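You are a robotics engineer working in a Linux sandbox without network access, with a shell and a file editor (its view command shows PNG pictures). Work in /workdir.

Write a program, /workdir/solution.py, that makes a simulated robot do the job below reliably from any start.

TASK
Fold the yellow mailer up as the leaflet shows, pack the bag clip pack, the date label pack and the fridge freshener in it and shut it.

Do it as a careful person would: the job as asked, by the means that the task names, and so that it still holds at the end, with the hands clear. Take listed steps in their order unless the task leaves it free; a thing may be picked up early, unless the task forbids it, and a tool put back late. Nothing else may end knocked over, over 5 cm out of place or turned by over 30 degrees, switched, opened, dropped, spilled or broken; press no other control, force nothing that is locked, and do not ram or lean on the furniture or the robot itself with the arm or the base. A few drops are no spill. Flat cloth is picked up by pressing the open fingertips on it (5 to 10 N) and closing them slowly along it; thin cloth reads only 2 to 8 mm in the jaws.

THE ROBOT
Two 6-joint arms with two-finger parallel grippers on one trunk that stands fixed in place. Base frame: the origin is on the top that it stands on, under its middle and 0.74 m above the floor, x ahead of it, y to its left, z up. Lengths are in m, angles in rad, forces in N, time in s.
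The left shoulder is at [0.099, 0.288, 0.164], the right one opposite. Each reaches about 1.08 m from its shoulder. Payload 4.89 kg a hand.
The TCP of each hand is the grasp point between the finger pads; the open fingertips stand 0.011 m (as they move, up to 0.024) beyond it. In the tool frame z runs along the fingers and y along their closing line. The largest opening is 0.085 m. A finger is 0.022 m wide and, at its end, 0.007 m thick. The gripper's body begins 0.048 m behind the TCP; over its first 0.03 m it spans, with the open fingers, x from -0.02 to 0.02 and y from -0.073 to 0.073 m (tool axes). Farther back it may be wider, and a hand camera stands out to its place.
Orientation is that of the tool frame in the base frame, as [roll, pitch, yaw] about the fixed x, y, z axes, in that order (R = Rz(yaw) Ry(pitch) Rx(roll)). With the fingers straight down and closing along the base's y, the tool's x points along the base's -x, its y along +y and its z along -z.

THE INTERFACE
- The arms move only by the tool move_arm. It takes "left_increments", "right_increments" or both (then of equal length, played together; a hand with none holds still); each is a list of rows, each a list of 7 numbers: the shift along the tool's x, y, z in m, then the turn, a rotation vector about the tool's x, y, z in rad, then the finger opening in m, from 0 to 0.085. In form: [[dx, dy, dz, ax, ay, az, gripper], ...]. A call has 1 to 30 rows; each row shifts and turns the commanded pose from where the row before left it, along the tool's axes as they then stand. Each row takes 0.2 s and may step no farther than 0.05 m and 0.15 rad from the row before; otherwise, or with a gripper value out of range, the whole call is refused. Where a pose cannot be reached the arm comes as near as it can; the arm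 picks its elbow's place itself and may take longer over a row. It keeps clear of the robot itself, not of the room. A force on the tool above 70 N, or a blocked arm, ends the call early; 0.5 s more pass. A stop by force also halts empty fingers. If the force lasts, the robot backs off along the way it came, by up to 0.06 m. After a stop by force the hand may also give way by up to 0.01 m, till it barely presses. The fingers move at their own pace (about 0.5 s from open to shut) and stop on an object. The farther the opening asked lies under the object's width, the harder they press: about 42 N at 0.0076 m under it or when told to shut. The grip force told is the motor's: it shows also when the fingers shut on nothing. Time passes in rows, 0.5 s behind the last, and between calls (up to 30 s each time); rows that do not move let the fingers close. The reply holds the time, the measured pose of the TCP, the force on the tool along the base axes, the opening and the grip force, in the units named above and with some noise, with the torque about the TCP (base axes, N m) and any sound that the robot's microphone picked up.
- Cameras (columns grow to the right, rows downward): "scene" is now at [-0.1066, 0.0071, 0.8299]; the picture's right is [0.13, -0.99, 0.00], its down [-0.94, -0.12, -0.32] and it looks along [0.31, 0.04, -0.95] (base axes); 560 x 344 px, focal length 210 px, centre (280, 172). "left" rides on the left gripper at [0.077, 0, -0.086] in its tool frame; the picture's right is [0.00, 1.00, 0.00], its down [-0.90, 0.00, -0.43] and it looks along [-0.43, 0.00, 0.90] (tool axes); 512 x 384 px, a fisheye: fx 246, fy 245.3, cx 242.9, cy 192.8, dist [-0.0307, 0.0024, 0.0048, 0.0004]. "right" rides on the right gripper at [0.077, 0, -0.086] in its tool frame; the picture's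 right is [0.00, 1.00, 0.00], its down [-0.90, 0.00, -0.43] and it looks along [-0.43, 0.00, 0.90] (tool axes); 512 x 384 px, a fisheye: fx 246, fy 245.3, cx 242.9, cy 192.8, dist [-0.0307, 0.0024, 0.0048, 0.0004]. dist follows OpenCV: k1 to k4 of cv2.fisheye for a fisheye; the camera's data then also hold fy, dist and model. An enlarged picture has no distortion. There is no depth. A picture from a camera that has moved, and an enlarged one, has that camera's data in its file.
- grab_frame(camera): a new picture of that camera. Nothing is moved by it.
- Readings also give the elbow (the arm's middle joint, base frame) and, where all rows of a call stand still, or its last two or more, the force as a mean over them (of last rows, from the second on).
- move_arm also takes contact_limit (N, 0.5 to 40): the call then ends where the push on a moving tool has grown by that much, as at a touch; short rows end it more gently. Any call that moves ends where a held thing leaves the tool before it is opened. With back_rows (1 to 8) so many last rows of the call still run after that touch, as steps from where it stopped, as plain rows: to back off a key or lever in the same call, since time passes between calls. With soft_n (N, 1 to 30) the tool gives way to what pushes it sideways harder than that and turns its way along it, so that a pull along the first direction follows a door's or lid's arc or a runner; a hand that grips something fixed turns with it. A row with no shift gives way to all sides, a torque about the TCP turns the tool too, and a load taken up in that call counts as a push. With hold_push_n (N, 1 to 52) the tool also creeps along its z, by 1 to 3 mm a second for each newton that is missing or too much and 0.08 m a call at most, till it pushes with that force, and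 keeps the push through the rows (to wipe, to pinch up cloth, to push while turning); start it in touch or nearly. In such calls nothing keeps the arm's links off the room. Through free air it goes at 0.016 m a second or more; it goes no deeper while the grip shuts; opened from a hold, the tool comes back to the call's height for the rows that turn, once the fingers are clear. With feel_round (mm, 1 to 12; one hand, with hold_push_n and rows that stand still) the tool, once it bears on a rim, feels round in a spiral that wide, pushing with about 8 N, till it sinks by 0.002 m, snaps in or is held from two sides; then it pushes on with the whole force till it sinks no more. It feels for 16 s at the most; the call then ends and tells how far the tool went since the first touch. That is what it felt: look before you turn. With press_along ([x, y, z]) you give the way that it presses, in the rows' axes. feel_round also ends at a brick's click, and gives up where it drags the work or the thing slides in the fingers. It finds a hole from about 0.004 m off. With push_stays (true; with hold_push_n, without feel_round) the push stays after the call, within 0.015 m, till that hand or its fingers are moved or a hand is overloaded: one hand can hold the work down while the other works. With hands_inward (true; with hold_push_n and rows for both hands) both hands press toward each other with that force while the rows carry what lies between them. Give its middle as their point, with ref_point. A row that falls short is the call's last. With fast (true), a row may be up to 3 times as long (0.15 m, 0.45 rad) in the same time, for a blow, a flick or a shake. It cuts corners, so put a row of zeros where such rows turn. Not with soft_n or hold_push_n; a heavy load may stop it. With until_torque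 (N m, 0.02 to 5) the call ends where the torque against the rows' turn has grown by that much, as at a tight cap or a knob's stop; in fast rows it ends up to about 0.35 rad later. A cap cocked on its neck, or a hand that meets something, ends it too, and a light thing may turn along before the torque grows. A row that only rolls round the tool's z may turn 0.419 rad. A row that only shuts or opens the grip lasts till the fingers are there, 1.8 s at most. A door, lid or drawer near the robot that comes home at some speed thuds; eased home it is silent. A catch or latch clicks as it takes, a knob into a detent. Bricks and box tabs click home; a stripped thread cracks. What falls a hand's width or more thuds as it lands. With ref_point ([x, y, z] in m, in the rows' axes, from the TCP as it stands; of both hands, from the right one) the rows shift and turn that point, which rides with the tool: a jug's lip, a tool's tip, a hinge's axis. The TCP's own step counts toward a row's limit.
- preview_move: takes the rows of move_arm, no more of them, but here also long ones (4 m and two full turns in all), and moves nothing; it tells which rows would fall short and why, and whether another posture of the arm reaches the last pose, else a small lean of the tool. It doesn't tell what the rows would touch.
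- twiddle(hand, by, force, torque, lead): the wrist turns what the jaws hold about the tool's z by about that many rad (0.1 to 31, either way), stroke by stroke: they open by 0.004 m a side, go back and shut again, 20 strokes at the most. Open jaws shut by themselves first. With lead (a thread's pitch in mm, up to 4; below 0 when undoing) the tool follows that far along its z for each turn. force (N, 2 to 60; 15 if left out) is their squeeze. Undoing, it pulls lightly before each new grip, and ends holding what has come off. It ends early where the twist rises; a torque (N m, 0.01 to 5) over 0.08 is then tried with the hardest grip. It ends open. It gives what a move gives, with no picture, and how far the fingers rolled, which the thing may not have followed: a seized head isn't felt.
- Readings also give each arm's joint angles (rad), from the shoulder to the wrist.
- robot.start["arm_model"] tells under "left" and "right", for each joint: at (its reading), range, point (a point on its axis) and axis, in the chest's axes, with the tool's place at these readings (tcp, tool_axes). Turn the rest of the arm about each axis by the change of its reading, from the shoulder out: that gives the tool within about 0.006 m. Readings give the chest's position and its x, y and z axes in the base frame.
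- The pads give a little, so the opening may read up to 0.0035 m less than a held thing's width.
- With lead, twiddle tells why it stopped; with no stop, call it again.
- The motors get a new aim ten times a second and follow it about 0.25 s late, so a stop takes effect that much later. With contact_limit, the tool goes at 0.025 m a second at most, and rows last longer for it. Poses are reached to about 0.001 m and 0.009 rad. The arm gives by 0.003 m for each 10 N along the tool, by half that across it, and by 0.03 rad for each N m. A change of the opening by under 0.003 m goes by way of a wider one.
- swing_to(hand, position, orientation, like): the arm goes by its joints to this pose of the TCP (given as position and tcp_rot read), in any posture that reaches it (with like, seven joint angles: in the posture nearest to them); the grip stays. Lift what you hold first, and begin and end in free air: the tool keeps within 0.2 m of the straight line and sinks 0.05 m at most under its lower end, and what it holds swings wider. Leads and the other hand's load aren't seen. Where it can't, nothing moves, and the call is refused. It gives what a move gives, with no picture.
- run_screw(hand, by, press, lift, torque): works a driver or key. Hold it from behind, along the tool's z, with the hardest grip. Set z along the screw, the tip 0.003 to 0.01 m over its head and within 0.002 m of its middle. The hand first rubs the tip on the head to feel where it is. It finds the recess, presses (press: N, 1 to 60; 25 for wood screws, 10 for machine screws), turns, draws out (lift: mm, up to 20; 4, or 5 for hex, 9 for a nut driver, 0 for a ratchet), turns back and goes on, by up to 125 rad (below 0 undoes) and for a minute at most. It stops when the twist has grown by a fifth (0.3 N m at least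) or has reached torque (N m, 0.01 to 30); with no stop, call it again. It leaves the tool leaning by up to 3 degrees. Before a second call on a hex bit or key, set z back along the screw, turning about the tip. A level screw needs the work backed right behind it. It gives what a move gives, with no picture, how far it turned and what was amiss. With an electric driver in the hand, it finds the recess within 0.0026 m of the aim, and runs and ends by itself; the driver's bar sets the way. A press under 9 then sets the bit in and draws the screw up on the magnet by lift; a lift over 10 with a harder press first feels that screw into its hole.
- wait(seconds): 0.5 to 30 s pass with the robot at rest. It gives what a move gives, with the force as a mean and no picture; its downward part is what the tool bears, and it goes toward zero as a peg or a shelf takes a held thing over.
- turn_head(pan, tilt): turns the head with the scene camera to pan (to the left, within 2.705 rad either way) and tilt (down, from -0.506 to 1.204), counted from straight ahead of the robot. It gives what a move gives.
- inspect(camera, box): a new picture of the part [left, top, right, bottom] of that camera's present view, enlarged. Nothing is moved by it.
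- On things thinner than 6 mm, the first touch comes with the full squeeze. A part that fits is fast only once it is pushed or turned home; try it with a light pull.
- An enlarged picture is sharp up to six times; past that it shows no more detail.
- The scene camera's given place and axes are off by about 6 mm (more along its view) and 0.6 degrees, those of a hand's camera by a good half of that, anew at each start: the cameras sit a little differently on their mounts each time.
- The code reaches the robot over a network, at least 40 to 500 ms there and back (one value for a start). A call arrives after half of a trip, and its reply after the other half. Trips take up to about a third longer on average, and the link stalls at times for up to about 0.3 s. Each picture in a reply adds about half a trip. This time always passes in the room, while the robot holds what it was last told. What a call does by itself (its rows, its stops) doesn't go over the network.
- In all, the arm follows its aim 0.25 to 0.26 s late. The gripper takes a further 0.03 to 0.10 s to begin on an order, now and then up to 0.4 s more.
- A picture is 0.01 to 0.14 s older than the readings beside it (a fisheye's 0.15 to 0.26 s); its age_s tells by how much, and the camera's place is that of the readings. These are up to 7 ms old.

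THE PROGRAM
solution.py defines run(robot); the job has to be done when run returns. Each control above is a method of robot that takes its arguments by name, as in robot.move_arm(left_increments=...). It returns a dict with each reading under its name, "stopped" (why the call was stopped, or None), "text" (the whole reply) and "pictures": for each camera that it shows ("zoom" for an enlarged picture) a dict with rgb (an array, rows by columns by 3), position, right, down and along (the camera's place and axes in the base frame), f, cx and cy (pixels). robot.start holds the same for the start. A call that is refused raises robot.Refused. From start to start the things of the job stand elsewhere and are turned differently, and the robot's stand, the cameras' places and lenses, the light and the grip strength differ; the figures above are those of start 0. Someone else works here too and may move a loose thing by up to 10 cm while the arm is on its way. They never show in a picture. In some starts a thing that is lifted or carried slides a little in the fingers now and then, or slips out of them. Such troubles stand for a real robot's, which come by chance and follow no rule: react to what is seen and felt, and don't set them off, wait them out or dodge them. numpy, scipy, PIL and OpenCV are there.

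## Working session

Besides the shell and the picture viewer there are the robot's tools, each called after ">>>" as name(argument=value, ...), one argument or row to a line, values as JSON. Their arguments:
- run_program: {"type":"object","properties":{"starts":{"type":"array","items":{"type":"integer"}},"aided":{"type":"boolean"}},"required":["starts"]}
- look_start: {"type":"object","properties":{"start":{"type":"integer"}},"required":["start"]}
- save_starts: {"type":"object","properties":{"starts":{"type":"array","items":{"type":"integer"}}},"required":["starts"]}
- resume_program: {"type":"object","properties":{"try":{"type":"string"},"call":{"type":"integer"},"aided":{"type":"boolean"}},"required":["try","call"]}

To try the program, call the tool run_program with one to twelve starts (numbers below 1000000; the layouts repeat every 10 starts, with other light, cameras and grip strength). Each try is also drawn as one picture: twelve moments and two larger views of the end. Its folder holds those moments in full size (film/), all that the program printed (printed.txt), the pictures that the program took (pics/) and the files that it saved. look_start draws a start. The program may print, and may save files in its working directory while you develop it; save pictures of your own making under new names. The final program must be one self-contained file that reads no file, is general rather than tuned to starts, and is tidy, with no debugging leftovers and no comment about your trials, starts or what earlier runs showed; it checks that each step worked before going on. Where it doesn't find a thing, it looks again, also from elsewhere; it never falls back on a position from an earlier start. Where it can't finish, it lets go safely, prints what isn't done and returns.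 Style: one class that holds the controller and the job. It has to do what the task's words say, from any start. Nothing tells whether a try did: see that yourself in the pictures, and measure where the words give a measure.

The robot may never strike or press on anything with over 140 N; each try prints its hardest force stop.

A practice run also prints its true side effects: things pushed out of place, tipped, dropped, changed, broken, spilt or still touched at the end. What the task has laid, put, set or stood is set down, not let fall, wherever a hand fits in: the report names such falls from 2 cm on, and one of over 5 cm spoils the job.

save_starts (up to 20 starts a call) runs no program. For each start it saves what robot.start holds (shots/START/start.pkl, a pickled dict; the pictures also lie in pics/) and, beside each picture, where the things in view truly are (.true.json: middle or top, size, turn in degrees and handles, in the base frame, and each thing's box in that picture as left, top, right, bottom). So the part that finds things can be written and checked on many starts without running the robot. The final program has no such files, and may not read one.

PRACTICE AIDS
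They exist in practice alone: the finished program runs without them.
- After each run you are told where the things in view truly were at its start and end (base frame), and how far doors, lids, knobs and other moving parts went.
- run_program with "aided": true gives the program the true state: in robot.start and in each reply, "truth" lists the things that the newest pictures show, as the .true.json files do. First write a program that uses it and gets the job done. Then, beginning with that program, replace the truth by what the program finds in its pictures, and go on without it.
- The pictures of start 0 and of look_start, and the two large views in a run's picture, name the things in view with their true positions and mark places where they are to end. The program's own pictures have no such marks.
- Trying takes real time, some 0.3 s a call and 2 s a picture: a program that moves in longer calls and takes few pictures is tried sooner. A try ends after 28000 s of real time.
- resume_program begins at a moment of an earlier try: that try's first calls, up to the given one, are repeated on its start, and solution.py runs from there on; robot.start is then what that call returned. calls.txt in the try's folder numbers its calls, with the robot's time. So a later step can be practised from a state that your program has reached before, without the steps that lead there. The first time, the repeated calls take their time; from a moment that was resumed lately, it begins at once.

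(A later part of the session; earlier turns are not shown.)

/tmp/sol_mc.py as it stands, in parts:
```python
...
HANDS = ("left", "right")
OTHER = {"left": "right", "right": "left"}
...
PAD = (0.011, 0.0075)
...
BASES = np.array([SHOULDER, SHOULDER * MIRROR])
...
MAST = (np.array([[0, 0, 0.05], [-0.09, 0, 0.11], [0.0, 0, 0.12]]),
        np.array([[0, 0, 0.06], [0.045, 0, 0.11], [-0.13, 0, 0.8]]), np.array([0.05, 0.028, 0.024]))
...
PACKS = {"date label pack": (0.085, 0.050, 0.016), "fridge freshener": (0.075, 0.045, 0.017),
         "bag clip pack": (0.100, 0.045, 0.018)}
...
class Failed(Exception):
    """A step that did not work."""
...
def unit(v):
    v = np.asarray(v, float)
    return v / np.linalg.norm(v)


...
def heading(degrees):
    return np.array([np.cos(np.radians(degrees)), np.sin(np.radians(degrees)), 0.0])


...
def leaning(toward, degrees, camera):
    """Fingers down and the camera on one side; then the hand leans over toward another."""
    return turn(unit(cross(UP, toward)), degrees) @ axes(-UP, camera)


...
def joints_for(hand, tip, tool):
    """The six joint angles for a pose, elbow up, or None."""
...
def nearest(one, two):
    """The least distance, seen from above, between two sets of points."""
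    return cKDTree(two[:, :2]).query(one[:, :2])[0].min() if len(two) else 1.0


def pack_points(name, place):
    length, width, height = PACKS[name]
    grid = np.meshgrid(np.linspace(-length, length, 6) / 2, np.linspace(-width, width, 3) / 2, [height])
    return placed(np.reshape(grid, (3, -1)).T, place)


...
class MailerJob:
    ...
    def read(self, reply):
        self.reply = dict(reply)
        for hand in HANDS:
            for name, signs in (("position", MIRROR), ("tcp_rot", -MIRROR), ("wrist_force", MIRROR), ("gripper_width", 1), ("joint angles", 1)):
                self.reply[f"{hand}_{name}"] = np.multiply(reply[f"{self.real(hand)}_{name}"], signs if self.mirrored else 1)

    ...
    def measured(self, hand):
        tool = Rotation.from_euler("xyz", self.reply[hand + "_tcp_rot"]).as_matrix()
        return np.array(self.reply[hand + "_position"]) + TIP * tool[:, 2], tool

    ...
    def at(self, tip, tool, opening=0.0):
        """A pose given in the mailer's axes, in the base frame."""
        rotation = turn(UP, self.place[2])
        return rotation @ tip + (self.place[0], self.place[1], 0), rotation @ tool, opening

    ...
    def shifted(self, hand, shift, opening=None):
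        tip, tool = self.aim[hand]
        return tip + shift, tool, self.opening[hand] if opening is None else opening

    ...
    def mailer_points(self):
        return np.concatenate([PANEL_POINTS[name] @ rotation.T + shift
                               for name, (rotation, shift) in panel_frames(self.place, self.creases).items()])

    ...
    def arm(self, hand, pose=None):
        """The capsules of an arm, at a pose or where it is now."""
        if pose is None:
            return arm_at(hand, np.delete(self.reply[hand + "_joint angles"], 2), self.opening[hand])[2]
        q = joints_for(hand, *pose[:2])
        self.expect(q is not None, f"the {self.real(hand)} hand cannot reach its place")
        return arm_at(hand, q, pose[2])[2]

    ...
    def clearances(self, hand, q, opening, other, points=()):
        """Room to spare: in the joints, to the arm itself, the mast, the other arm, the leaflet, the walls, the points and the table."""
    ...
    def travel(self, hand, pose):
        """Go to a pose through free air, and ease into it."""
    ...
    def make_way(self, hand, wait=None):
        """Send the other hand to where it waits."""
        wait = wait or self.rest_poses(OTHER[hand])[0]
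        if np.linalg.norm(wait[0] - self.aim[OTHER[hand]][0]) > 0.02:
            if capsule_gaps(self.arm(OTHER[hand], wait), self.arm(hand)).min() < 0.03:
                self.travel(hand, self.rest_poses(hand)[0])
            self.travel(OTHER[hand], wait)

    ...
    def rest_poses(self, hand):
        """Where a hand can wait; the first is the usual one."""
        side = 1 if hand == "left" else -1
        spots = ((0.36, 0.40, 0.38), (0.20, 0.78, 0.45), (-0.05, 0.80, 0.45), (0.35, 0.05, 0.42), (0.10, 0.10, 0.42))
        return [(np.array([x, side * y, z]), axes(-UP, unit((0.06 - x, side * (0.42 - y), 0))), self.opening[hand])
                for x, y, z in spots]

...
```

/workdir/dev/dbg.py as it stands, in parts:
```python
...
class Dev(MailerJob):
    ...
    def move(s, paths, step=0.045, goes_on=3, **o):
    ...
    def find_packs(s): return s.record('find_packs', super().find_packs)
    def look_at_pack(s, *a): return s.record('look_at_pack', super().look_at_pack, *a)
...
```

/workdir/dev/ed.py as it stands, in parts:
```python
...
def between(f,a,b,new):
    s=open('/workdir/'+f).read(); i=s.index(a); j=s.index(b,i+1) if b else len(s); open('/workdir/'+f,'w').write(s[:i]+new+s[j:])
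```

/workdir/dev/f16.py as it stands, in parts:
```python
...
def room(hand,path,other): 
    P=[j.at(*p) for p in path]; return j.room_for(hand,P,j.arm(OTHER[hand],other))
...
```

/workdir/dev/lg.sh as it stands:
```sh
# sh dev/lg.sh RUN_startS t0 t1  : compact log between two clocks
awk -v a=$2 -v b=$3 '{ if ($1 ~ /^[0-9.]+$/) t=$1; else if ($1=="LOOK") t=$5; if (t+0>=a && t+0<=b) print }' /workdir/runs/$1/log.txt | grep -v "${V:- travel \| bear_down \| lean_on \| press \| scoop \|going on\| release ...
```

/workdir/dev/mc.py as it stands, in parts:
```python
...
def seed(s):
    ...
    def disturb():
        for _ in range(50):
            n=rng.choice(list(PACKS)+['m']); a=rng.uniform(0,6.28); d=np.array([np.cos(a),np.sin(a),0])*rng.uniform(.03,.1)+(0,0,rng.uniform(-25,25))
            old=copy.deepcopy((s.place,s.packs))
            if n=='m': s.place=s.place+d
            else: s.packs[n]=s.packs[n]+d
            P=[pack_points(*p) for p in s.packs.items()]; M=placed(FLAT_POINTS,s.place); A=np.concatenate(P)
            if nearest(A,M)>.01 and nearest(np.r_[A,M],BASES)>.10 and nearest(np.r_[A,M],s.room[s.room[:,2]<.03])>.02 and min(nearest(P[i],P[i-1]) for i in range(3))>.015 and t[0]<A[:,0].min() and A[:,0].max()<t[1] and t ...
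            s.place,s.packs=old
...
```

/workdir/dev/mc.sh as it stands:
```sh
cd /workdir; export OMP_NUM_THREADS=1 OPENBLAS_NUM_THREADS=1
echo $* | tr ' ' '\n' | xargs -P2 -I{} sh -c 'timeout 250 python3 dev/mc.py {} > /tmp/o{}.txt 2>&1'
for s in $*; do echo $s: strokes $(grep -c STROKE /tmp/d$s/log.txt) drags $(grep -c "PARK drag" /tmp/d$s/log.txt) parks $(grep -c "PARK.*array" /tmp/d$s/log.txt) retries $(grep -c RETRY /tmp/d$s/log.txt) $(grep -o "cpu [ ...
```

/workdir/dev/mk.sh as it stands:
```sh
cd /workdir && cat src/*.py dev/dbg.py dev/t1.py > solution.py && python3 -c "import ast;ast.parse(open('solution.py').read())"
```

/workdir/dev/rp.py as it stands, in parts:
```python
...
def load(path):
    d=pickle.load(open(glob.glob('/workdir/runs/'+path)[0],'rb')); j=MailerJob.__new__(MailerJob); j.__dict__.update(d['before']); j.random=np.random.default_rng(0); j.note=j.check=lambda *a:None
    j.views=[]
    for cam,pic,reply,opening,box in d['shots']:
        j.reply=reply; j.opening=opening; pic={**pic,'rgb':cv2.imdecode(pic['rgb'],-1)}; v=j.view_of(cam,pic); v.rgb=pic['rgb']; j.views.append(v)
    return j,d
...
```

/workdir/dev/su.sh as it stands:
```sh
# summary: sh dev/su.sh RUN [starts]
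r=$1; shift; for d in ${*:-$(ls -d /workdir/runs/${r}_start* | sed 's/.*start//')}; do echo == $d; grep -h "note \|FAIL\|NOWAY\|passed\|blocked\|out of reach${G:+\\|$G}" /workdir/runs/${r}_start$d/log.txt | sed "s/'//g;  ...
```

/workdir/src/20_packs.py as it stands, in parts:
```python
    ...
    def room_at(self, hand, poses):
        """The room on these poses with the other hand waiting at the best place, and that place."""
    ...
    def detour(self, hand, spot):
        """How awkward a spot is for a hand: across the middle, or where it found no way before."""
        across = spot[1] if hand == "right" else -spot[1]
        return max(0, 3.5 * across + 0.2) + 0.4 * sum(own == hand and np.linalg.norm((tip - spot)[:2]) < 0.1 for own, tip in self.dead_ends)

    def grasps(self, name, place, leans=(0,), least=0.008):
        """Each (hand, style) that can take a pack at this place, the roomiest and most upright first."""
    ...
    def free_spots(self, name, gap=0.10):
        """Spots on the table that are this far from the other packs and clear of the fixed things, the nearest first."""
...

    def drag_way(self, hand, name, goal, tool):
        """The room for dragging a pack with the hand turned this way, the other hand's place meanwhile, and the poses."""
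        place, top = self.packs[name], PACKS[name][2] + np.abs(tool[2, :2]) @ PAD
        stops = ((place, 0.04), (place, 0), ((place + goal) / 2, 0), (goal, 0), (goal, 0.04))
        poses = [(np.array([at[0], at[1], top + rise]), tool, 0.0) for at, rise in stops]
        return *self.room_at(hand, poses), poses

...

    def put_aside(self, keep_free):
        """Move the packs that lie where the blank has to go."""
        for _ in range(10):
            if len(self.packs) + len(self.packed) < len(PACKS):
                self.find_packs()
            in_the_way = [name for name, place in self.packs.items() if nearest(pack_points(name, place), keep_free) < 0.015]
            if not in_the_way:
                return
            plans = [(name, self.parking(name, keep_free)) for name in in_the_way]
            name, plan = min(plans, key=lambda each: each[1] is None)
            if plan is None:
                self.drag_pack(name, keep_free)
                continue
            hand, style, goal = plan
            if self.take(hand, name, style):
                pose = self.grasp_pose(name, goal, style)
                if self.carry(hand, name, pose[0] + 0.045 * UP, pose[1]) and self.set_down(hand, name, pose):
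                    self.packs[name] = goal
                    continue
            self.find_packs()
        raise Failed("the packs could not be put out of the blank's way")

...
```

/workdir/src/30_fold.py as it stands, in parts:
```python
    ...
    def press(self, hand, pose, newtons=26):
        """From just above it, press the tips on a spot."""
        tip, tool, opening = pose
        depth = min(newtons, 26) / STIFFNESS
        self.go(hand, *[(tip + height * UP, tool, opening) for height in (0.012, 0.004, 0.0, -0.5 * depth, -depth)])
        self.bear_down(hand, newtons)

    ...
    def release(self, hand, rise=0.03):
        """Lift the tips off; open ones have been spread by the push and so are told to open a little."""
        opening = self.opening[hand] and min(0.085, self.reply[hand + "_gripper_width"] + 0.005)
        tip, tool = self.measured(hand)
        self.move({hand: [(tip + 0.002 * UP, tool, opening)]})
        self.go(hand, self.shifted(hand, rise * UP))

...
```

View /workdir/runs/086_start79/film.png

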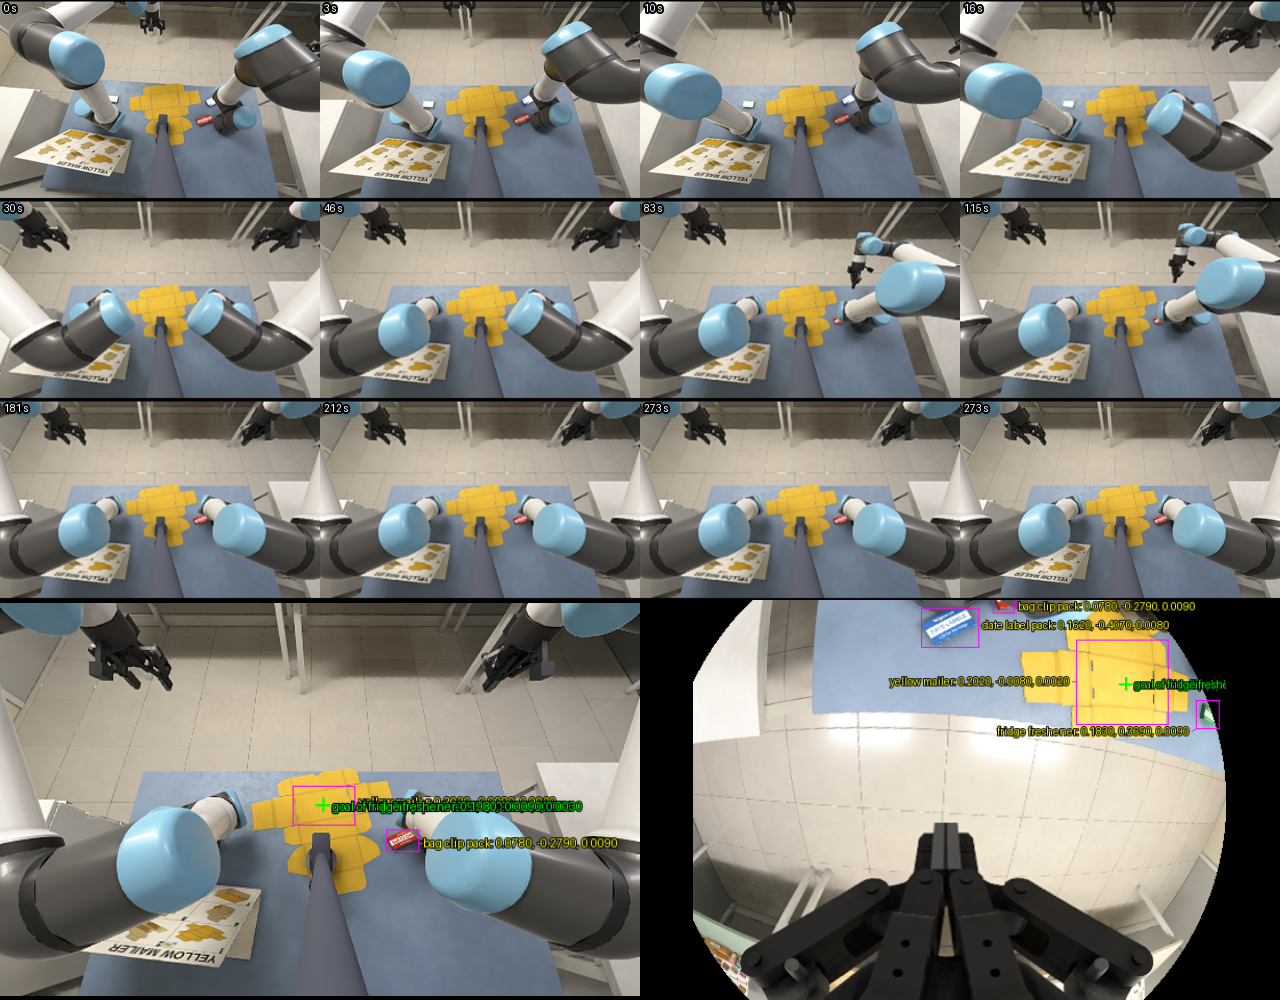

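```bash
cd /workdir && cat > /tmp/q1.py <<'E'
exec(open('/workdir/dev/rp.py').read())
j,d=load('086_start79/looks/004*'); j.aim={h:j.measured(h) for h in HANDS}
print(j.packs,j.place,j.table,j.walls,j.room.min(0),j.room.max(0),j.mirrored)
name='date label pack'; place=j.packs[name]
import time
for hand in HANDS:
  for lean in (8,22,40,58,70):
    best=[]
    for toward in range(0,360,15):
        for camera in (90,-90,180,0):
            tool=leaning(heading(toward), lean, heading(toward + camera))
            top=PACKS[name][2] + np.abs(tool[2, :2]) @ PAD
            pose=(np.array([*place[:2],top]),tool,0.0)
            q=joints_for(hand,*pose[:2])
            if q is None: continue
            c=max((j.clearances(hand,q,0.0,j.arm(OTHER[hand],w))[[0,1,2,3,4,5,7]] for w in j.rest_poses(OTHER[hand])),key=lambda c:c[:6].min())
            best.append((round(c[:6].min(),3),toward,camera,c))
    best.sort(key=lambda b:-b[0])
    print(hand,lean,best[:2])
E
python3 /tmp/q1.py
```

```text
{'date label pack': array([ 0.161,  0.41 , 56.25 ]), 'fridge freshener': array([ 0.181, -0.367, 91.5  ]), 'bag clip pack': array([ 0.076,  0.282, 66.6  ])} [ 0.202  0.009 79.424] (np.float64(-0.2599999999999997), np.float64(0.33000000000000085), np.float64(-0.6699999999999995), np.float64(0.6800000000000017)) (-0.3, np.float64(0.8300000000000008)) [-0.277 -0.628  0.004] [-0.049 -0.183  0.268] True
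left 8 []
left 22 [(np.float64(-0.02), 0, 0, array([ 0.003, -0.02 ,  0.039,  0.199,  0.347,  0.089,  0.02 ])), (np.float64(-0.023), 345, 0, array([ 0.001, -0.023,  0.068,  0.222,  0.35 ,  0.064,  0.02 ]))]
left 40 [(np.float64(0.002), 0, 0, array([0.031, 0.002, 0.187, 0.328, 0.488, 0.22 , 0.02 ])), (np.float64(0.002), 345, 0, array([0.03 , 0.002, 0.182, 0.329, 0.47 , 0.21 , 0.02 ]))]
left 58 [(np.float64(0.005), 0, 180, array([0.061, 0.005, 0.201, 0.398, 0.478, 0.327, 0.02 ])), (np.float64(0.005), 0, 0, array([0.016, 0.005, 0.201, 0.398, 0.478, 0.327, 0.001]))]
left 70 [(np.float64(0.006), 0, 180, array([0.079, 0.006, 0.199, 0.397, 0.475, 0.325, 0.019])), (np.float64(0.005), 0, 90, array([ 0.079,  0.005,  0.199,  0.397,  0.475,  0.325, -0.01 ]))]
right 8 [(np.float64(-0.018), 0, 0, array([ 0.114,  0.075,  0.014, -0.018,  0.018,  0.162,  0.018])), (np.float64(-0.018), 345, 0, array([ 0.126,  0.075,  0.017, -0.018,  0.018,  0.162,  0.018]))]
right 22 [(np.float64(-0.001), 0, 0, array([ 0.098,  0.085,  0.037, -0.001,  0.023,  0.166,  0.02 ])), (np.float64(-0.001), 345, 0, array([ 0.131,  0.086,  0.043, -0.001,  0.023,  0.167,  0.02 ]))]
right 40 [(np.float64(0.002), 0, 180, array([0.067, 0.095, 0.063, 0.002, 0.025, 0.171, 0.02 ])), (np.float64(0.002), 0, 0, array([0.067, 0.095, 0.063, 0.002, 0.025, 0.171, 0.02 ]))]
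right 58 [(np.float64(0.004), 0, 90, array([0.005, 0.102, 0.069, 0.004, 0.029, 0.175, 0.012])), (np.float64(0.004), 0, -90, array([0.005, 0.102, 0.069, 0.004, 0.029, 0.175, 0.012]))]
right 70 [(np.float64(0.005), 345, 90, array([ 0.024,  0.109,  0.094,  0.005,  0.033,  0.18 , -0.01 ])), (np.float64(0.005), 345, -90, array([ 0.024,  0.109,  0.094,  0.005,  0.033,  0.18 , -0.01 ]))]
```

```bash
cd /workdir && cat > dev/e1.py <<'E'
from ed import *
between('src/20_packs.py', '    def drag_way(self', '    def put_aside(self', '''    def drag_way(self, hand, name, goal, tool, shift):
        """The room for dragging a pack with the hand turned this way, the other hand's place meanwhile, and the poses."""
        place, top = self.packs[name], PACKS[name][2] + np.abs(tool[2, :2]) @ PAD
        stops = ((place, 0.04), (place, 0), ((place + goal) / 2, 0), (goal, 0), (goal, 0.04))
        poses = [(shift + (at[0], at[1], top + rise), tool, 0.0) for at, rise in stops]
        return *self.room_at(hand, poses), poses

    def drag_plan(self, name, goals):
        """How to drag a pack to one of these goals: by its middle if there is room, else by its side away from the robot."""
        place, own = self.packs[name], min(HANDS, key=lambda hand: self.detour(hand, self.packs[name]))
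        away = unit(min(((place - post) * (1, 1, 0) for post in (*BASES, MAST[0][0])), key=np.linalg.norm))
        for hand, off, least in ((own, 0, 0.012), (own, 0.015, 0.012), (own, 0.016, 0.002), (OTHER[own], 0.016, 0.002)):
            turns = [[leaning(heading(toward), lean, heading(toward + camera)) for toward in range(0, 360, 45) for camera in (90, -90, 180)]
                     for lean in (8, 22, 40, 58)]
            turns = [[tool for tool in tools if self.drag_way(hand, name, place, tool, off * away)[0] > least] for tools in turns]
            for goal in goals if any(turns) else ():
                if not self.grasps(name, goal, least=0.015):
                    continue
                for tools in filter(None, turns):
                    room, wait, poses = max((self.drag_way(hand, name, goal, tool, off * away) for tool in tools), key=lambda way: way[0])
                    if room > least:
                        return hand, goal, wait, poses
        raise Failed(f"no hand can get at the {name}")

    def drag_pack(self, name, keep_free):
        """With a fingertip on it, slide a pack that no hand gets round to a spot where one does."""
        place, points = self.packs[name], pack_points(name, self.packs[name])
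        lying = np.concatenate([pack_points(*pack) for pack in self.packs.items() if pack[0] != name] + [self.mailer_points(), self.room])

        def cost(goal):
            way = np.concatenate([points + (goal - place) * share for share in np.linspace(0.15, 1, 10)])
            blocked = nearest(way, lying) < 0.009 or nearest(way, BASES) < min(0.1, nearest(points, BASES)) or nearest(way, MAST[0][:1]) < 0.06
            return np.linalg.norm(goal - place) + blocked + 0.15 * (nearest(way[-len(points):], keep_free) < 0.03)

        goals = [spot + (0, 0, place[2]) for spot in self.free_spots(name)[:120] if np.linalg.norm((spot - place)[:2]) > 0.03]
        hand, goal, wait, poses = self.drag_plan(name, sorted(goals, key=cost))
        self.make_way(hand, wait)
        self.travel(hand, poses[0])
        if self.look_at_pack(hand, name) and np.linalg.norm((self.packs[name] - place)[:2]) < 0.02:
            self.press(hand, (poses[1][0] + (self.packs[name] - place) * (1, 1, 0), *poses[1][1:]), 9)
            self.move({hand: [self.shifted(hand, (goal - self.packs[name]) * (1, 1, 0))] * 2}, step=0.012)
            self.release(hand, 0.05)
            self.packs[name] = goal
            if self.look_at_pack(hand, name):
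                return
        self.find_packs()

''')
E
(cd dev && python3 e1.py) && cat dev/dbg.py | head -120; cat dev/t0.py; cat runs/086_start79/calls.txt | head -40; sh dev/lg.sh 086_start79 0 60 | cut -c1-200 | head -30
```

```text
import os, pickle, copy, sys, time
np.set_printoptions(precision=4, suppress=True, linewidth=200)
LOG = open('log.txt', 'w'); STATES = open('state.pkl', 'wb')
def log(*a): print(*a, file=LOG, flush=True)
START = int(os.path.basename(os.getcwd()).split('start')[-1].split('_')[0]) if 'start' in os.getcwd() else int(os.environ.get('START', 5))
TABLES = {0:(-.33,.39,-.62,.72),1:(-.38,.34,-.58,.77),2:(-.33,.39,-.63,.72),3:(-.33,.39,-.63,.72),4:(-.33,.39,-.63,.72),9:(-.38,.34,-.67,.68),
          5:(-.10,.61,-.72,.62),6:(-.10,.62,-.82,.53),7:(-.14,.58,-.87,.48),8:(-.10,.62,-.82,.53)}
LEAF={0:(-.06,.443,81),1:(-.073,.51,78),2:(-.072,.425,80.5),3:(-.055,.43,84),4:(-.075,.48,79.5),9:(-.068,.40,84),5:(.334,-.43,259),6:(.373,-.478,258),7:(.253,-.595,256),8:(.35,-.548,259.5)}
def crease_key(n):
    w = n.split()[2:]
    s = {'right': 1, 'left': -1}.get(w[0])
    if s is None: return {'front wall': 'front', 'back wall': 'back', 'lid': 'lid', 'tuck flap': 'flap'}.get(' '.join(w))
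    return ({'outer wall': 'outer', 'wall top': 'top', 'inner wall': 'inner', 'front ear': 'front ear', 'back ear': 'back ear', 'lid wing': 'wing'}[' '.join(w[1:])], s)
def short(k): return k if isinstance(k, str) else ('R' if k[1] > 0 else 'L') + ''.join(x[0] for x in k[0].split()) + ('' if ' ' in k[0] else k[0][1:3])
class Spy:
    def __init__(s, r): s.r = r; s.last = {}
    def __getattr__(s, n):
        f = getattr(s.r, n)
        if n not in ('grab_frame', 'inspect'): return f
        def g(**k): s.last = f(**k); return s.last
        return g
class Dev(MailerJob):
    KEEP = 'aim opening place creases packs room table'.split()
    verbose = True
    def __init__(s, robot):
        super().__init__(Spy(robot)); s.S = {}; s.n = 0
    def truth_room(s):
        sys.path.insert(0, '/workdir/dev'); from room import room_points
        s.table = TABLES[START % 10]; s.walls = (min(s.table[0], -.3), s.table[1] + (.005 if s.table[1] > .5 else .45))
        face = leaflet_face(np.linspace(-0.215, 0.215, 12), np.linspace(0.005, 0.31, 8))
        s.room = placed(np.concatenate([face, face[::2] * (1, -0.25, 1) + (0, 0.195, 0)]), LEAF[START % 10])
    def resume(s, run):
        S = {}; f = open('/workdir/runs/%s/state.pkl' % run, 'rb')
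        try:
            while True: k, v = pickle.load(f); S[k] = v
        except EOFError: pass
        k = min(S, key=lambda t: abs(t - s.reply['clock']))
        log('resumed', k, s.reply['clock']); s.__dict__.update(S[k]); s.read(s.robot.start); s.overview = s.view('scene')
    def save(s):
        pickle.dump((s.reply['clock'], s.state()), STATES); STATES.flush()
    def mark(s, name):
        s.save(); log('#### MARK', name, 'clock', s.reply['clock'])
    def loc(s, p): return turn(UP, -s.place[2]) @ (p - (s.place[0], s.place[1], 0))
    def move(s, paths, step=0.045, goes_on=3, **o):
        if goes_on < 3: log('   (going on)')
        r = super().move(paths, step, goes_on, **o)
        import traceback; caller = [f.name for f in traceback.extract_stack()[::-1] if f.name not in ('move', 'go', 'go_both', 'follow')][0]
        if s.verbose or r:
            for h, poses in paths.items():
                p, R = s.measured(h); M = turn(UP, -s.place[2])
                snd = [l for l in s.reply['text'].split('\n') if not l.startswith(('left', 'right', 'clock', 'chest', 'head', 'truth', 'stops so far', 'stopped'))]
                log('%.1f' % s.reply['clock'], caller, h[0], np.round(s.loc(p) * 1000).astype(int), 'e', np.round(M @ (p - poses[-1][0]) * 1000, 1), 'F', np.round(M @ s.force(h)).astype(int),
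                    'w%.1f' % (s.reply[h + '_gripper_width'] * 1000) + ('/%.0fN' % s.reply[s.real(h) + '_grip_force'] if 1.5 < s.reply[s.real(h) + '_grip_force'] and s.reply[h + '_gripper_width'] > .0008 else ''), ('H%s' % np.round(M @ s.force(OTHER[h])).astype(int) if len(paths) == 1 and np.linalg.norm(s.force(OTHER[h])) > 2 else ''), (str(r)[15:300 if s.n < 1 else 60] if r else ''), *[x[:120] for x in snd], *([s.reply['text'].split('out of reach')[1][:220]] if r == 'out of reach' else []))
        s.n += bool(r); s.save()
        return r
    def parking(s, name, free):
        r = super().parking(name, free); log('PARK', name, r); return r
    def drag_pack(s, name, free):
        a = s.packs[name].copy(); super().drag_pack(name, free); log('PARK drag', name, a, s.packs.get(name))
    def stroke(s, route):
        r = super().stroke(route); log('STROKE', s.place, len(r['left']), len(route), [(np.round(s.loc(p[0][0]) * 1000), p[0][1][0, 2].round(1)) for p in r.values()]); return r
    def plan(s, hand, pose):
        try: return super().plan(hand, pose)
        except Failed:
            scene = (max(pose[2], s.opening[hand]), s.arm(OTHER[hand]), s.obstacles())
            pickle.dump((hand, pose, s.state(), {k: v for k, v in s.reply.items() if k[:4] in ('left', 'righ')}), open('noway%d.pkl' % len(s.dead_ends), 'wb'))
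            for p in (s.aim[hand], pose):
                q = joints_for(hand, *p[:2]); log('  NOWAY', hand, p[0].round(3), p[1][:, 2].round(2), 'q', None if q is None else q.round(2), (s.clearances(hand, q, *scene) * 1000).round(), 'other', s.aim[OTHER[hand]][0].round(2))
            raise
    frozen = False
    def take_aim(s, h):
        if not s.frozen: super().take_aim(h)
    def note(s, *a):
        import traceback; log('  note', *a, [f.name for f in traceback.extract_tb(a[-1].__traceback__)][1:] if isinstance(a[-1], Exception) else '')
    def truth(s, *cams):
        T = {}
        for c in cams:
            for t in map(s.mirror_truth, s.robot.grab_frame(camera=s.real(c)).get('truth', [])): T[t['name']] = t
        return T
    def show(s, T, tag):
        o = []
        for n, t in T.items():
            if 'now' in t and abs(t['now']) > 1.4: o.append('%s=%.0f' % (short(crease_key(n)), t['now']))
            elif n == 'yellow mailer': o.insert(0, 'M%s/%s/t%s' % (np.round(s.loc(np.array(t['centre'])) * 1000), t['yaw'], t['tilt']))
        log('  TRUTH', tag, *o)
    def check(s, tag, *cams):
        if CHECKS and 'truth' in s.robot.start: s.show(s.truth(*(cams or ('left', 'right'))), tag)
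    T = {}; shots = []; count = 0
    def mirror_truth(s, t):
        if not s.mirrored: return t
        t = dict(t); t['name'] = t['name'].replace('left', '@').replace('right', 'left').replace('@', 'right')
        if 'centre' in t: t['centre'] = t['centre'] * MIRROR
        if 'yaw' in t: t['yaw'] = round((-t['yaw']) % 360 - 180, 1)
        return t
    def picture(s, camera, box):
        pic = super().picture(camera, box)
        for t in map(s.mirror_truth, s.robot.last.get('truth', [])): Dev.T[t['name']] = t
        Dev.shots.append((camera, {**pic, 'rgb': cv2.imencode('.png', pic['rgb'])[1]}, {k: v for k, v in s.reply.items() if k[:4] in ('left', 'righ')}, dict(s.opening), box))
        return pic
    def state(s): return copy.deepcopy({k: v for k, v in s.__dict__.items() if k not in ('robot', 'reply', 'S', 'n', 'random', 'overview', 'verbose', 'look_around')})
    def record(s, kind, f, *a):
        outer = (Dev.T, Dev.shots); Dev.T, Dev.shots = {}, []; before = s.state(); Dev.count += 1; number = Dev.count; t = time.process_time()
        try: return f(*a)
        finally:
            os.makedirs('looks', exist_ok=True)
            pickle.dump(dict(kind=kind, args=a, before=before, after=s.state(), shots=Dev.shots, truth=Dev.T, clock=s.reply['clock']), open('looks/%03d_%s.pkl' % (number, kind), 'wb'))
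            s.report(kind, number, a, before, time.process_time() - t)
    def true_place(s, T):
        m = T['yellow mailer']; yaw = m['yaw']
        return np.array([m['centre'][0], m['centre'][1], s.place[2] + (yaw - s.place[2] + 180) % 360 - 180])
    def report(s, kind, number, a, before, cpu):
        T = Dev.T; o = []
        if kind in ('locate', 'calibrate', 'confirm') and 'yellow mailer' in T:
            e = (s.place - s.true_place(T)) * (1000, 1000, 1); o.append('err %s' % e.round(1))
            bad = {crease_key(n): t['now'] for n, t in T.items() if 'now' in t and abs(t['now'] - s.creases[crease_key(n)]) > 2.5}
            o += ['%s%+.0f' % (short(k), s.creases[k] - v) for k, v in bad.items()]
            if GUARD and kind == 'locate':
                if np.abs(e / ((3.5, 3.5, 2) if s.calibrated else (10, 10, 3))).max() > 1: s.place = s.true_place(T); o.append('OVERRIDE place')


GUARD, CHECKS, UNTIL = False, True, 99
def main(j):
    j.run(); log("END", j.reply["clock"])
1 1.1 s turn_head
2 2.5 s move_arm
3 2.6 s grab_frame
4 2.8 s inspect
5 3.0 s inspect
6 3.2 s inspect
7 3.5 s grab_frame
8 3.7 s grab_frame
9 7.7 s wait
10 8.8 s turn_head
11 9.6 s move_arm
12 9.6 s grab_frame
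13 9.9 s inspect
14 10.1 s inspect
15 10.3 s inspect
16 10.5 s grab_frame
17 10.7 s grab_frame
18 16.4 s move_arm
19 20.0 s move_arm
20 20.1 s grab_frame
21 20.3 s inspect
22 20.6 s inspect
23 20.8 s inspect
24 21.1 s grab_frame
25 21.3 s grab_frame
26 29.7 s inspect
27 30.0 s grab_frame
28 30.4 s grab_frame
29 45.7 s move_arm
30 50.1 s move_arm
31 50.2 s grab_frame
32 50.6 s grab_frame
33 50.8 s inspect
34 51.0 s inspect
35 51.2 s inspect
36 51.5 s grab_frame
37 51.7 s grab_frame
38 83.3 s move_arm
39 83.4 s inspect
40 83.6 s grab_frame
#### MARK 0 survey () clock 0.0
2.5 survey l [512 97 400] e [-0.4 0.5 0.3] F [0 0 0] w85.0 
2.5 survey r [320 -697 400] e [-0 0.2 0.2] F [0 0 0] w85.3 
 leaflet None
 WALLS [-0.22 0.34 -0.68 0.67] [-0.3 0.84] 0.5525 [-0.1781 0.4137 0.1301]
9.6 survey l [706 -192 400] e [-0.9 -0.2 0.1] F [0 -1 0] w85.3 
9.6 survey r [-107 -264 400] e [0.7 0.6 -0.5] F [0 -1 0] w85.0 
 leaflet None
 WALLS [-0.24 0.34 -0.67 0.68] [-0.3 0.84] 0.5525 [-0.1764 -0.411 0.1301]
 leaflet None
 WALLS [-0.26 0.33 -0.67 0.68] [-0.3 0.83] 0.5525 [-0.1762 -0.4062 0.1301]
 spot 10 [(dat, array([0.212, 0.343, 61.8 ]), np.float64(4.2)), (fri, array([0.181, -0.362, 90.9 ]), np.float64(4.2)), (bag, array([0.075, 0.278, 66.6
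LK1 locate 20.0 pics 3 share 0.92
 SEEN [0.202 0.0091 79.4243]
#### MARK 1 lay_out () clock 20.0
PARK date label pack None
PARK bag clip pack None
LK2 look_at_pack 50.1 pics 1 dat ?
 spot 5 [(dat, array([0.161, 0.41 , 56.25 ]), np.float64(1.4)), (fri, array([0.181, -0.367, 91.5 ]), np.float64(1.8)), (bag, array([0.076, 0.282, 66.6
LK3 find_packs 50.1 pics 6 dat ? fri ? bag ?
PARK drag date label pack [0.2118 0.3426 61.8 ] [0.1608 0.41 56.25 ]
PARK date label pack None
PARK bag clip pack None
 note RETRY no hand can get at the date label pack [lay_out, slide_blank, put_aside, drag_pack, drag_pack]
```

```bash
cd /workdir && sh dev/mk.sh && cp solution.py /tmp/sol_mc.py && sed -i "s/nearest(np.r_\[A,M\],BASES)>.10/nearest(A,BASES)>.068 and nearest(M,BASES)>.08/" dev/mc.py && timeout 560 sh dev/mc.sh 118 200 203 208 209 210 213 218 219 220 223 228 229 230 233 238 239 240 243 248 249
```

```text
118: strokes 2 drags 3 parks 0 retries 0 cpu 15.1
200: strokes 4 drags 1 parks 3 retries 0 cpu 16.2
203: strokes 4 drags 1 parks 3 retries 0 cpu 22.5
208: strokes 2 drags 2 parks 2 retries 0 cpu 15.5
209: strokes 5 drags 3 parks 1 retries 0 cpu 26.4
210: strokes 5 drags 1 parks 2 retries 0 cpu 10.6
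213: strokes 4 drags 2 parks 1 retries 0 cpu 12.1
218: strokes 2 drags 2 parks 2 retries 0 cpu 12.6
219: strokes 5 drags 3 parks 1 retries 0 cpu 29.9
220: strokes 4 drags 1 parks 3 retries 0 cpu 15.6
223: strokes 4 drags 1 parks 3 retries 0 cpu 25.1
228: strokes 2 drags 1 parks 3 retries 0 cpu 12.6
229: strokes 5 drags 3 parks 1 retries 0 cpu 30.5
230: strokes 4 drags 1 parks 3 retries 0 cpu 16.9
233: strokes 4 drags 1 parks 2 retries 0 cpu 22.7
238: strokes 2 drags 2 parks 2 retries 0 cpu 15.7
239: strokes 5 drags 3 parks 1 retries 0 cpu 26.7
240: strokes 4 drags 1 parks 3 retries 0 cpu 15.7
243: strokes 4 drags 1 parks 3 retries 0 cpu 20.6
248: strokes 2 drags 2 parks 2 retries 0 cpu 17.0
249: strokes 5 drags 3 parks 1 retries 0 cpu 29.4
```

>>> run_program(
  starts=[79],
)

```text
start 79: the program ran to its end; ended at 1024 s after 592 calls; force stops 1, the hardest at 70 N; side effects: none; picture: runs/087_start79/film.png
truly, at the start (base frame, m): yellow mailer middle [0.202, -0.008, 0.002], turned 101.0 degrees; bag clip pack middle [0.078, -0.279, 0.009], turned 113.0 degrees; yellow mailer inside top [0.198, -0.009, 0.003], turned 101.0 degrees; date label pack middle [0.217, -0.344, 0.008], turned 121.0 degrees; fridge freshener middle [0.183, 0.369, 0.009], turned 88.0 degrees; yellow mailer front wall middle [0.293, 0.009, 0.002], turned to -0.0 degrees (shut 90.0, open 0.0); yellow mailer right front ear middle [0.269, 0.132, 0.002], turned to -0.0 degrees (shut 90.0, open 0.0); yellow mailer left front ear middle [0.315, -0.114, 0.002], turned to -0.0 degrees (shut 90.0, open 0.0)
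truly, at the end (base frame, m): 
truly, parts that move: yellow mailer front wall turns from 90 (shut) to 0 (open) degrees: -0 at the start, -0 to 151.5 on the way, 89.2 at the end; yellow mailer right front ear turns from 90 (shut) to 0 (open) degrees: -0 at the start, -43.5 to 152.3 on the way, 89.5 at the end; yellow mailer left front ear turns from 90 (shut) to 0 (open) degrees: -0 at the start, -43.5 to 152.1 on the way, 89.5 at the end; yellow mailer left inner wall turns from 90 (shut) to 0 (open) degrees: 0 at the start, 0 to 131.5 on the way, 97.1 at the end; yellow mailer left wall top turns from 90 (shut) to 0 (open) degrees: 0 at the start, -1.2 to 85.4 on the way, 82.2 at the end; yellow mailer left outer wall turns from 90 (shut) to 0 (open) degrees: -0 at the start, -1.4 to 90.4 on the way, 89.7 at the end; yellow mailer left back ear turns from 90 (shut) to 0 (open) degrees: 0 at the start, -11.7 to 152.6 on the way, 89.5 at the end; yellow mailer left lid wing turns from 90 (shut) to 0 (open) degrees: 0 at the start, 0 to 169.7 on the way, 89.2 at the end
The mailer is folded, packed and shut.
```

```bash
cd /workdir && W=220 sh dev/su.sh 087 79; grep -n "drag" runs/087_start79/log.txt | cut -c1-200 | head; grep -n -B6 -A3 -i "force\b" runs/087_start79/log.txt | cut -c1-260 | head -40
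```

```text
== 79
147.2 slide_blank l [62 93  6] e [-40.3  36.7   4.7] F [1 2 3] w0.0  4 (right hand): the force on the tool passed 
147.2 slide_blank r [-60 -91   6] e [ 51.9 -93.8   5. ] F [2 0 3] w0.2  4 (right hand): the force on the tool passed 
the mailer is not seen well enough [bend_lid_back, locate, locate]
26:52.2 drag_pack l [618  46  17] e [-0.3  0.4  3. ] F [-3 -1 10] w0.0  
30:PARK drag date label pack [ 0.214   0.3463 60.    ] [ 0.2688  0.6242 56.92  ]
36:68.2 drag_pack l [189 132  20] e [-0.3 -0.7  1.8] F [ 2  1 13] w0.0  
40:PARK drag bag clip pack [ 0.0753  0.278  66.6   ] [ 0.1065  0.2204 67.02  ]
441:820.6 drag_pack r [212 -50  19] e [0.7 0.1 2.4] F [2 1 8] w0.0  
445:PARK drag fridge freshener [ 0.181  -0.3624 90.9   ] [ 0.189  -0.2123 92.65  ]
44-77.7 take l [182 138  28] e [ 0.1 -0.1  1. ] F [ 1  0 -1] w67.5  
45-79.4 take l [194 135   6] e [-0.   0.  -0.7] F [0 0 0] w67.5  
46-80.9 take l [194 135   6] e [-0.3  0.   0.3] F [ 0 -1  3] w44.5/33N  
47-82.3 take l [194 135  51] e [ 0.  -0.1  0.5] F [0 0 0] w44.5/33N  
48-85.4 travel l [142 394  51] e [ 0.  -0.1 -1. ] F [-1  0  0] w44.5/34N  
49-86.5 set_down l [142 394  29] e [-0.5 -0.3 -0.1] F [ 0  0 -1] w44.5/33N  
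50:89.0 set_down l [141 393   6] e [-1.3 -0.4  7.7] F [-1  0  0] w44.5/33N  9 (right hand): the force on the tool changed by as much as was asked; the commanded pose now lies on the row's line, as far along as the tool got
51-90.0 set_down l [141 393   6] e [ 0.1 -0.1 -0.1] F [0 0 0] w67.0  
52-91.1 set_down l [142 393  57] e [1.  0.1 0.6] F [0 0 0] w67.0  
53-STROKE [ 0.202   0.0093 79.4421] 10 12 [(array([140.,  -0.,   5.]), np.float64(-0.2)), (array([-218.,   -0.,    5.]), np.float64(-0.4))]
--
89-STROKE [ 0.2009  0.0917 -3.6828] 12 12 [(array([60., 93.,  5.]), np.float64(-0.2)), (array([-60., -93.,   5.]), np.float64(-0.2))]
90-141.8 travel l [60 93 41] e [-0.3  0.4  1.6] F [0 0 0] w0.0  
91-143.6 travel r [-60 -93  39] e [ 0.3 -0.  -0.4] F [1 0 1] w0.2  
92-  LOOK 13 confirm clock 143.6 pics 3 cpu 0 share 0.80
93-145.9 slide_blank l [59 93  5] e [-0.7 -0.   3.3] F [-4  0 14] w0.0  
94-145.9 slide_blank r [-60 -93   5] e [0.1 0.3 3.3] F [-4 -2 13] w0.2  
95:147.2 slide_blank l [62 93  6] e [-40.3  36.7   4.7] F [1 2 3] w0.0  4 (right hand): the force on the tool passed 
96:147.2 slide_blank r [-60 -91   6] e [ 51.9 -93.8   5. ] F [2 0 3] w0.2  4 (right hand): the force on the tool passed 
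97-148.4 slide_blank l [62 93 65] e [-0.4  0.1  0.5] F [0 1 0] w0.0  
98-148.4 slide_blank r [-61 -91  65] e [-0.2  0.1 -0.2] F [ 0  0 -1] w0.2  
99-  LOOK 14 locate clock 148.4 pics 3 cpu 0 share 0.75
--
425-784.4 take l [-622   26   24] e [ 0.3 -0.5  0.3] F [ 0  0 -1] w72.0  
426-785.9 take l [-623   26    0] e [-1.  -0.4 -0.3] F [0 0 0] w72.0  
427-787.4 take l [-623   26    0] e [-0.   0.2  0.3] F [0 0 0] w49.1/33N  
428-788.7 take l [-622   26   44] e [ 1.2 -0.3 -0.8] F [0 0 0] w49.1/33N  
429-795.6 travel l [  0   8 100] e [-0.4  3.2 -0.2] F [0 0 0] w49.1/33N  
430-799.3 set_down l [ 2  6 25] e [ 1.4 -0.8 -0.1] F [0 0 0] w49.1/33N  
431:801.8 set_down l [1 7 3] e [0.5 0.1 8.1] F [0 0 0] w49.1/33N  9 (right hand): the force on the tool changed
432-802.7 set_down l [1 7 3] e [ 0.  -0.1 -0.1] F [0 1 0] w61.9  
433-804.5 set_down l [  1   7 110] e [-0.4 -0.1  0.3] F [0 0 0] w61.9  
434-#### MARK 8 pack_in ('fridge freshener',) clock 804.5
--
452-842.7 take l [214 -49  46] e [ 0.5 -0.5 -0.3] F [0 0 0] w44.8/34N  
453-849.4 travel l [-400  121  380] e [-0.3 -0.4  0.4] F [0 0 0] w44.8/34N  
454-853.2 travel r [401 122 378] e [ 0.6 -0.2 -1.7] F [0 0 0] w0.0  
455-858.2 travel l [ -1   8 100] e [-0.8  2.7 -1. ] F [0 0 0] w44.8/34N  
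456-861.1 travel l [  0   4 101] e [-0.2 -0.5 -0.1] F [ 1 -1 -1] w44.8/34N  
457-864.2 set_down l [ 0  7 41] e [-0.3  0.2 -0.6] F [0 0 0] w44.8/34N  
```

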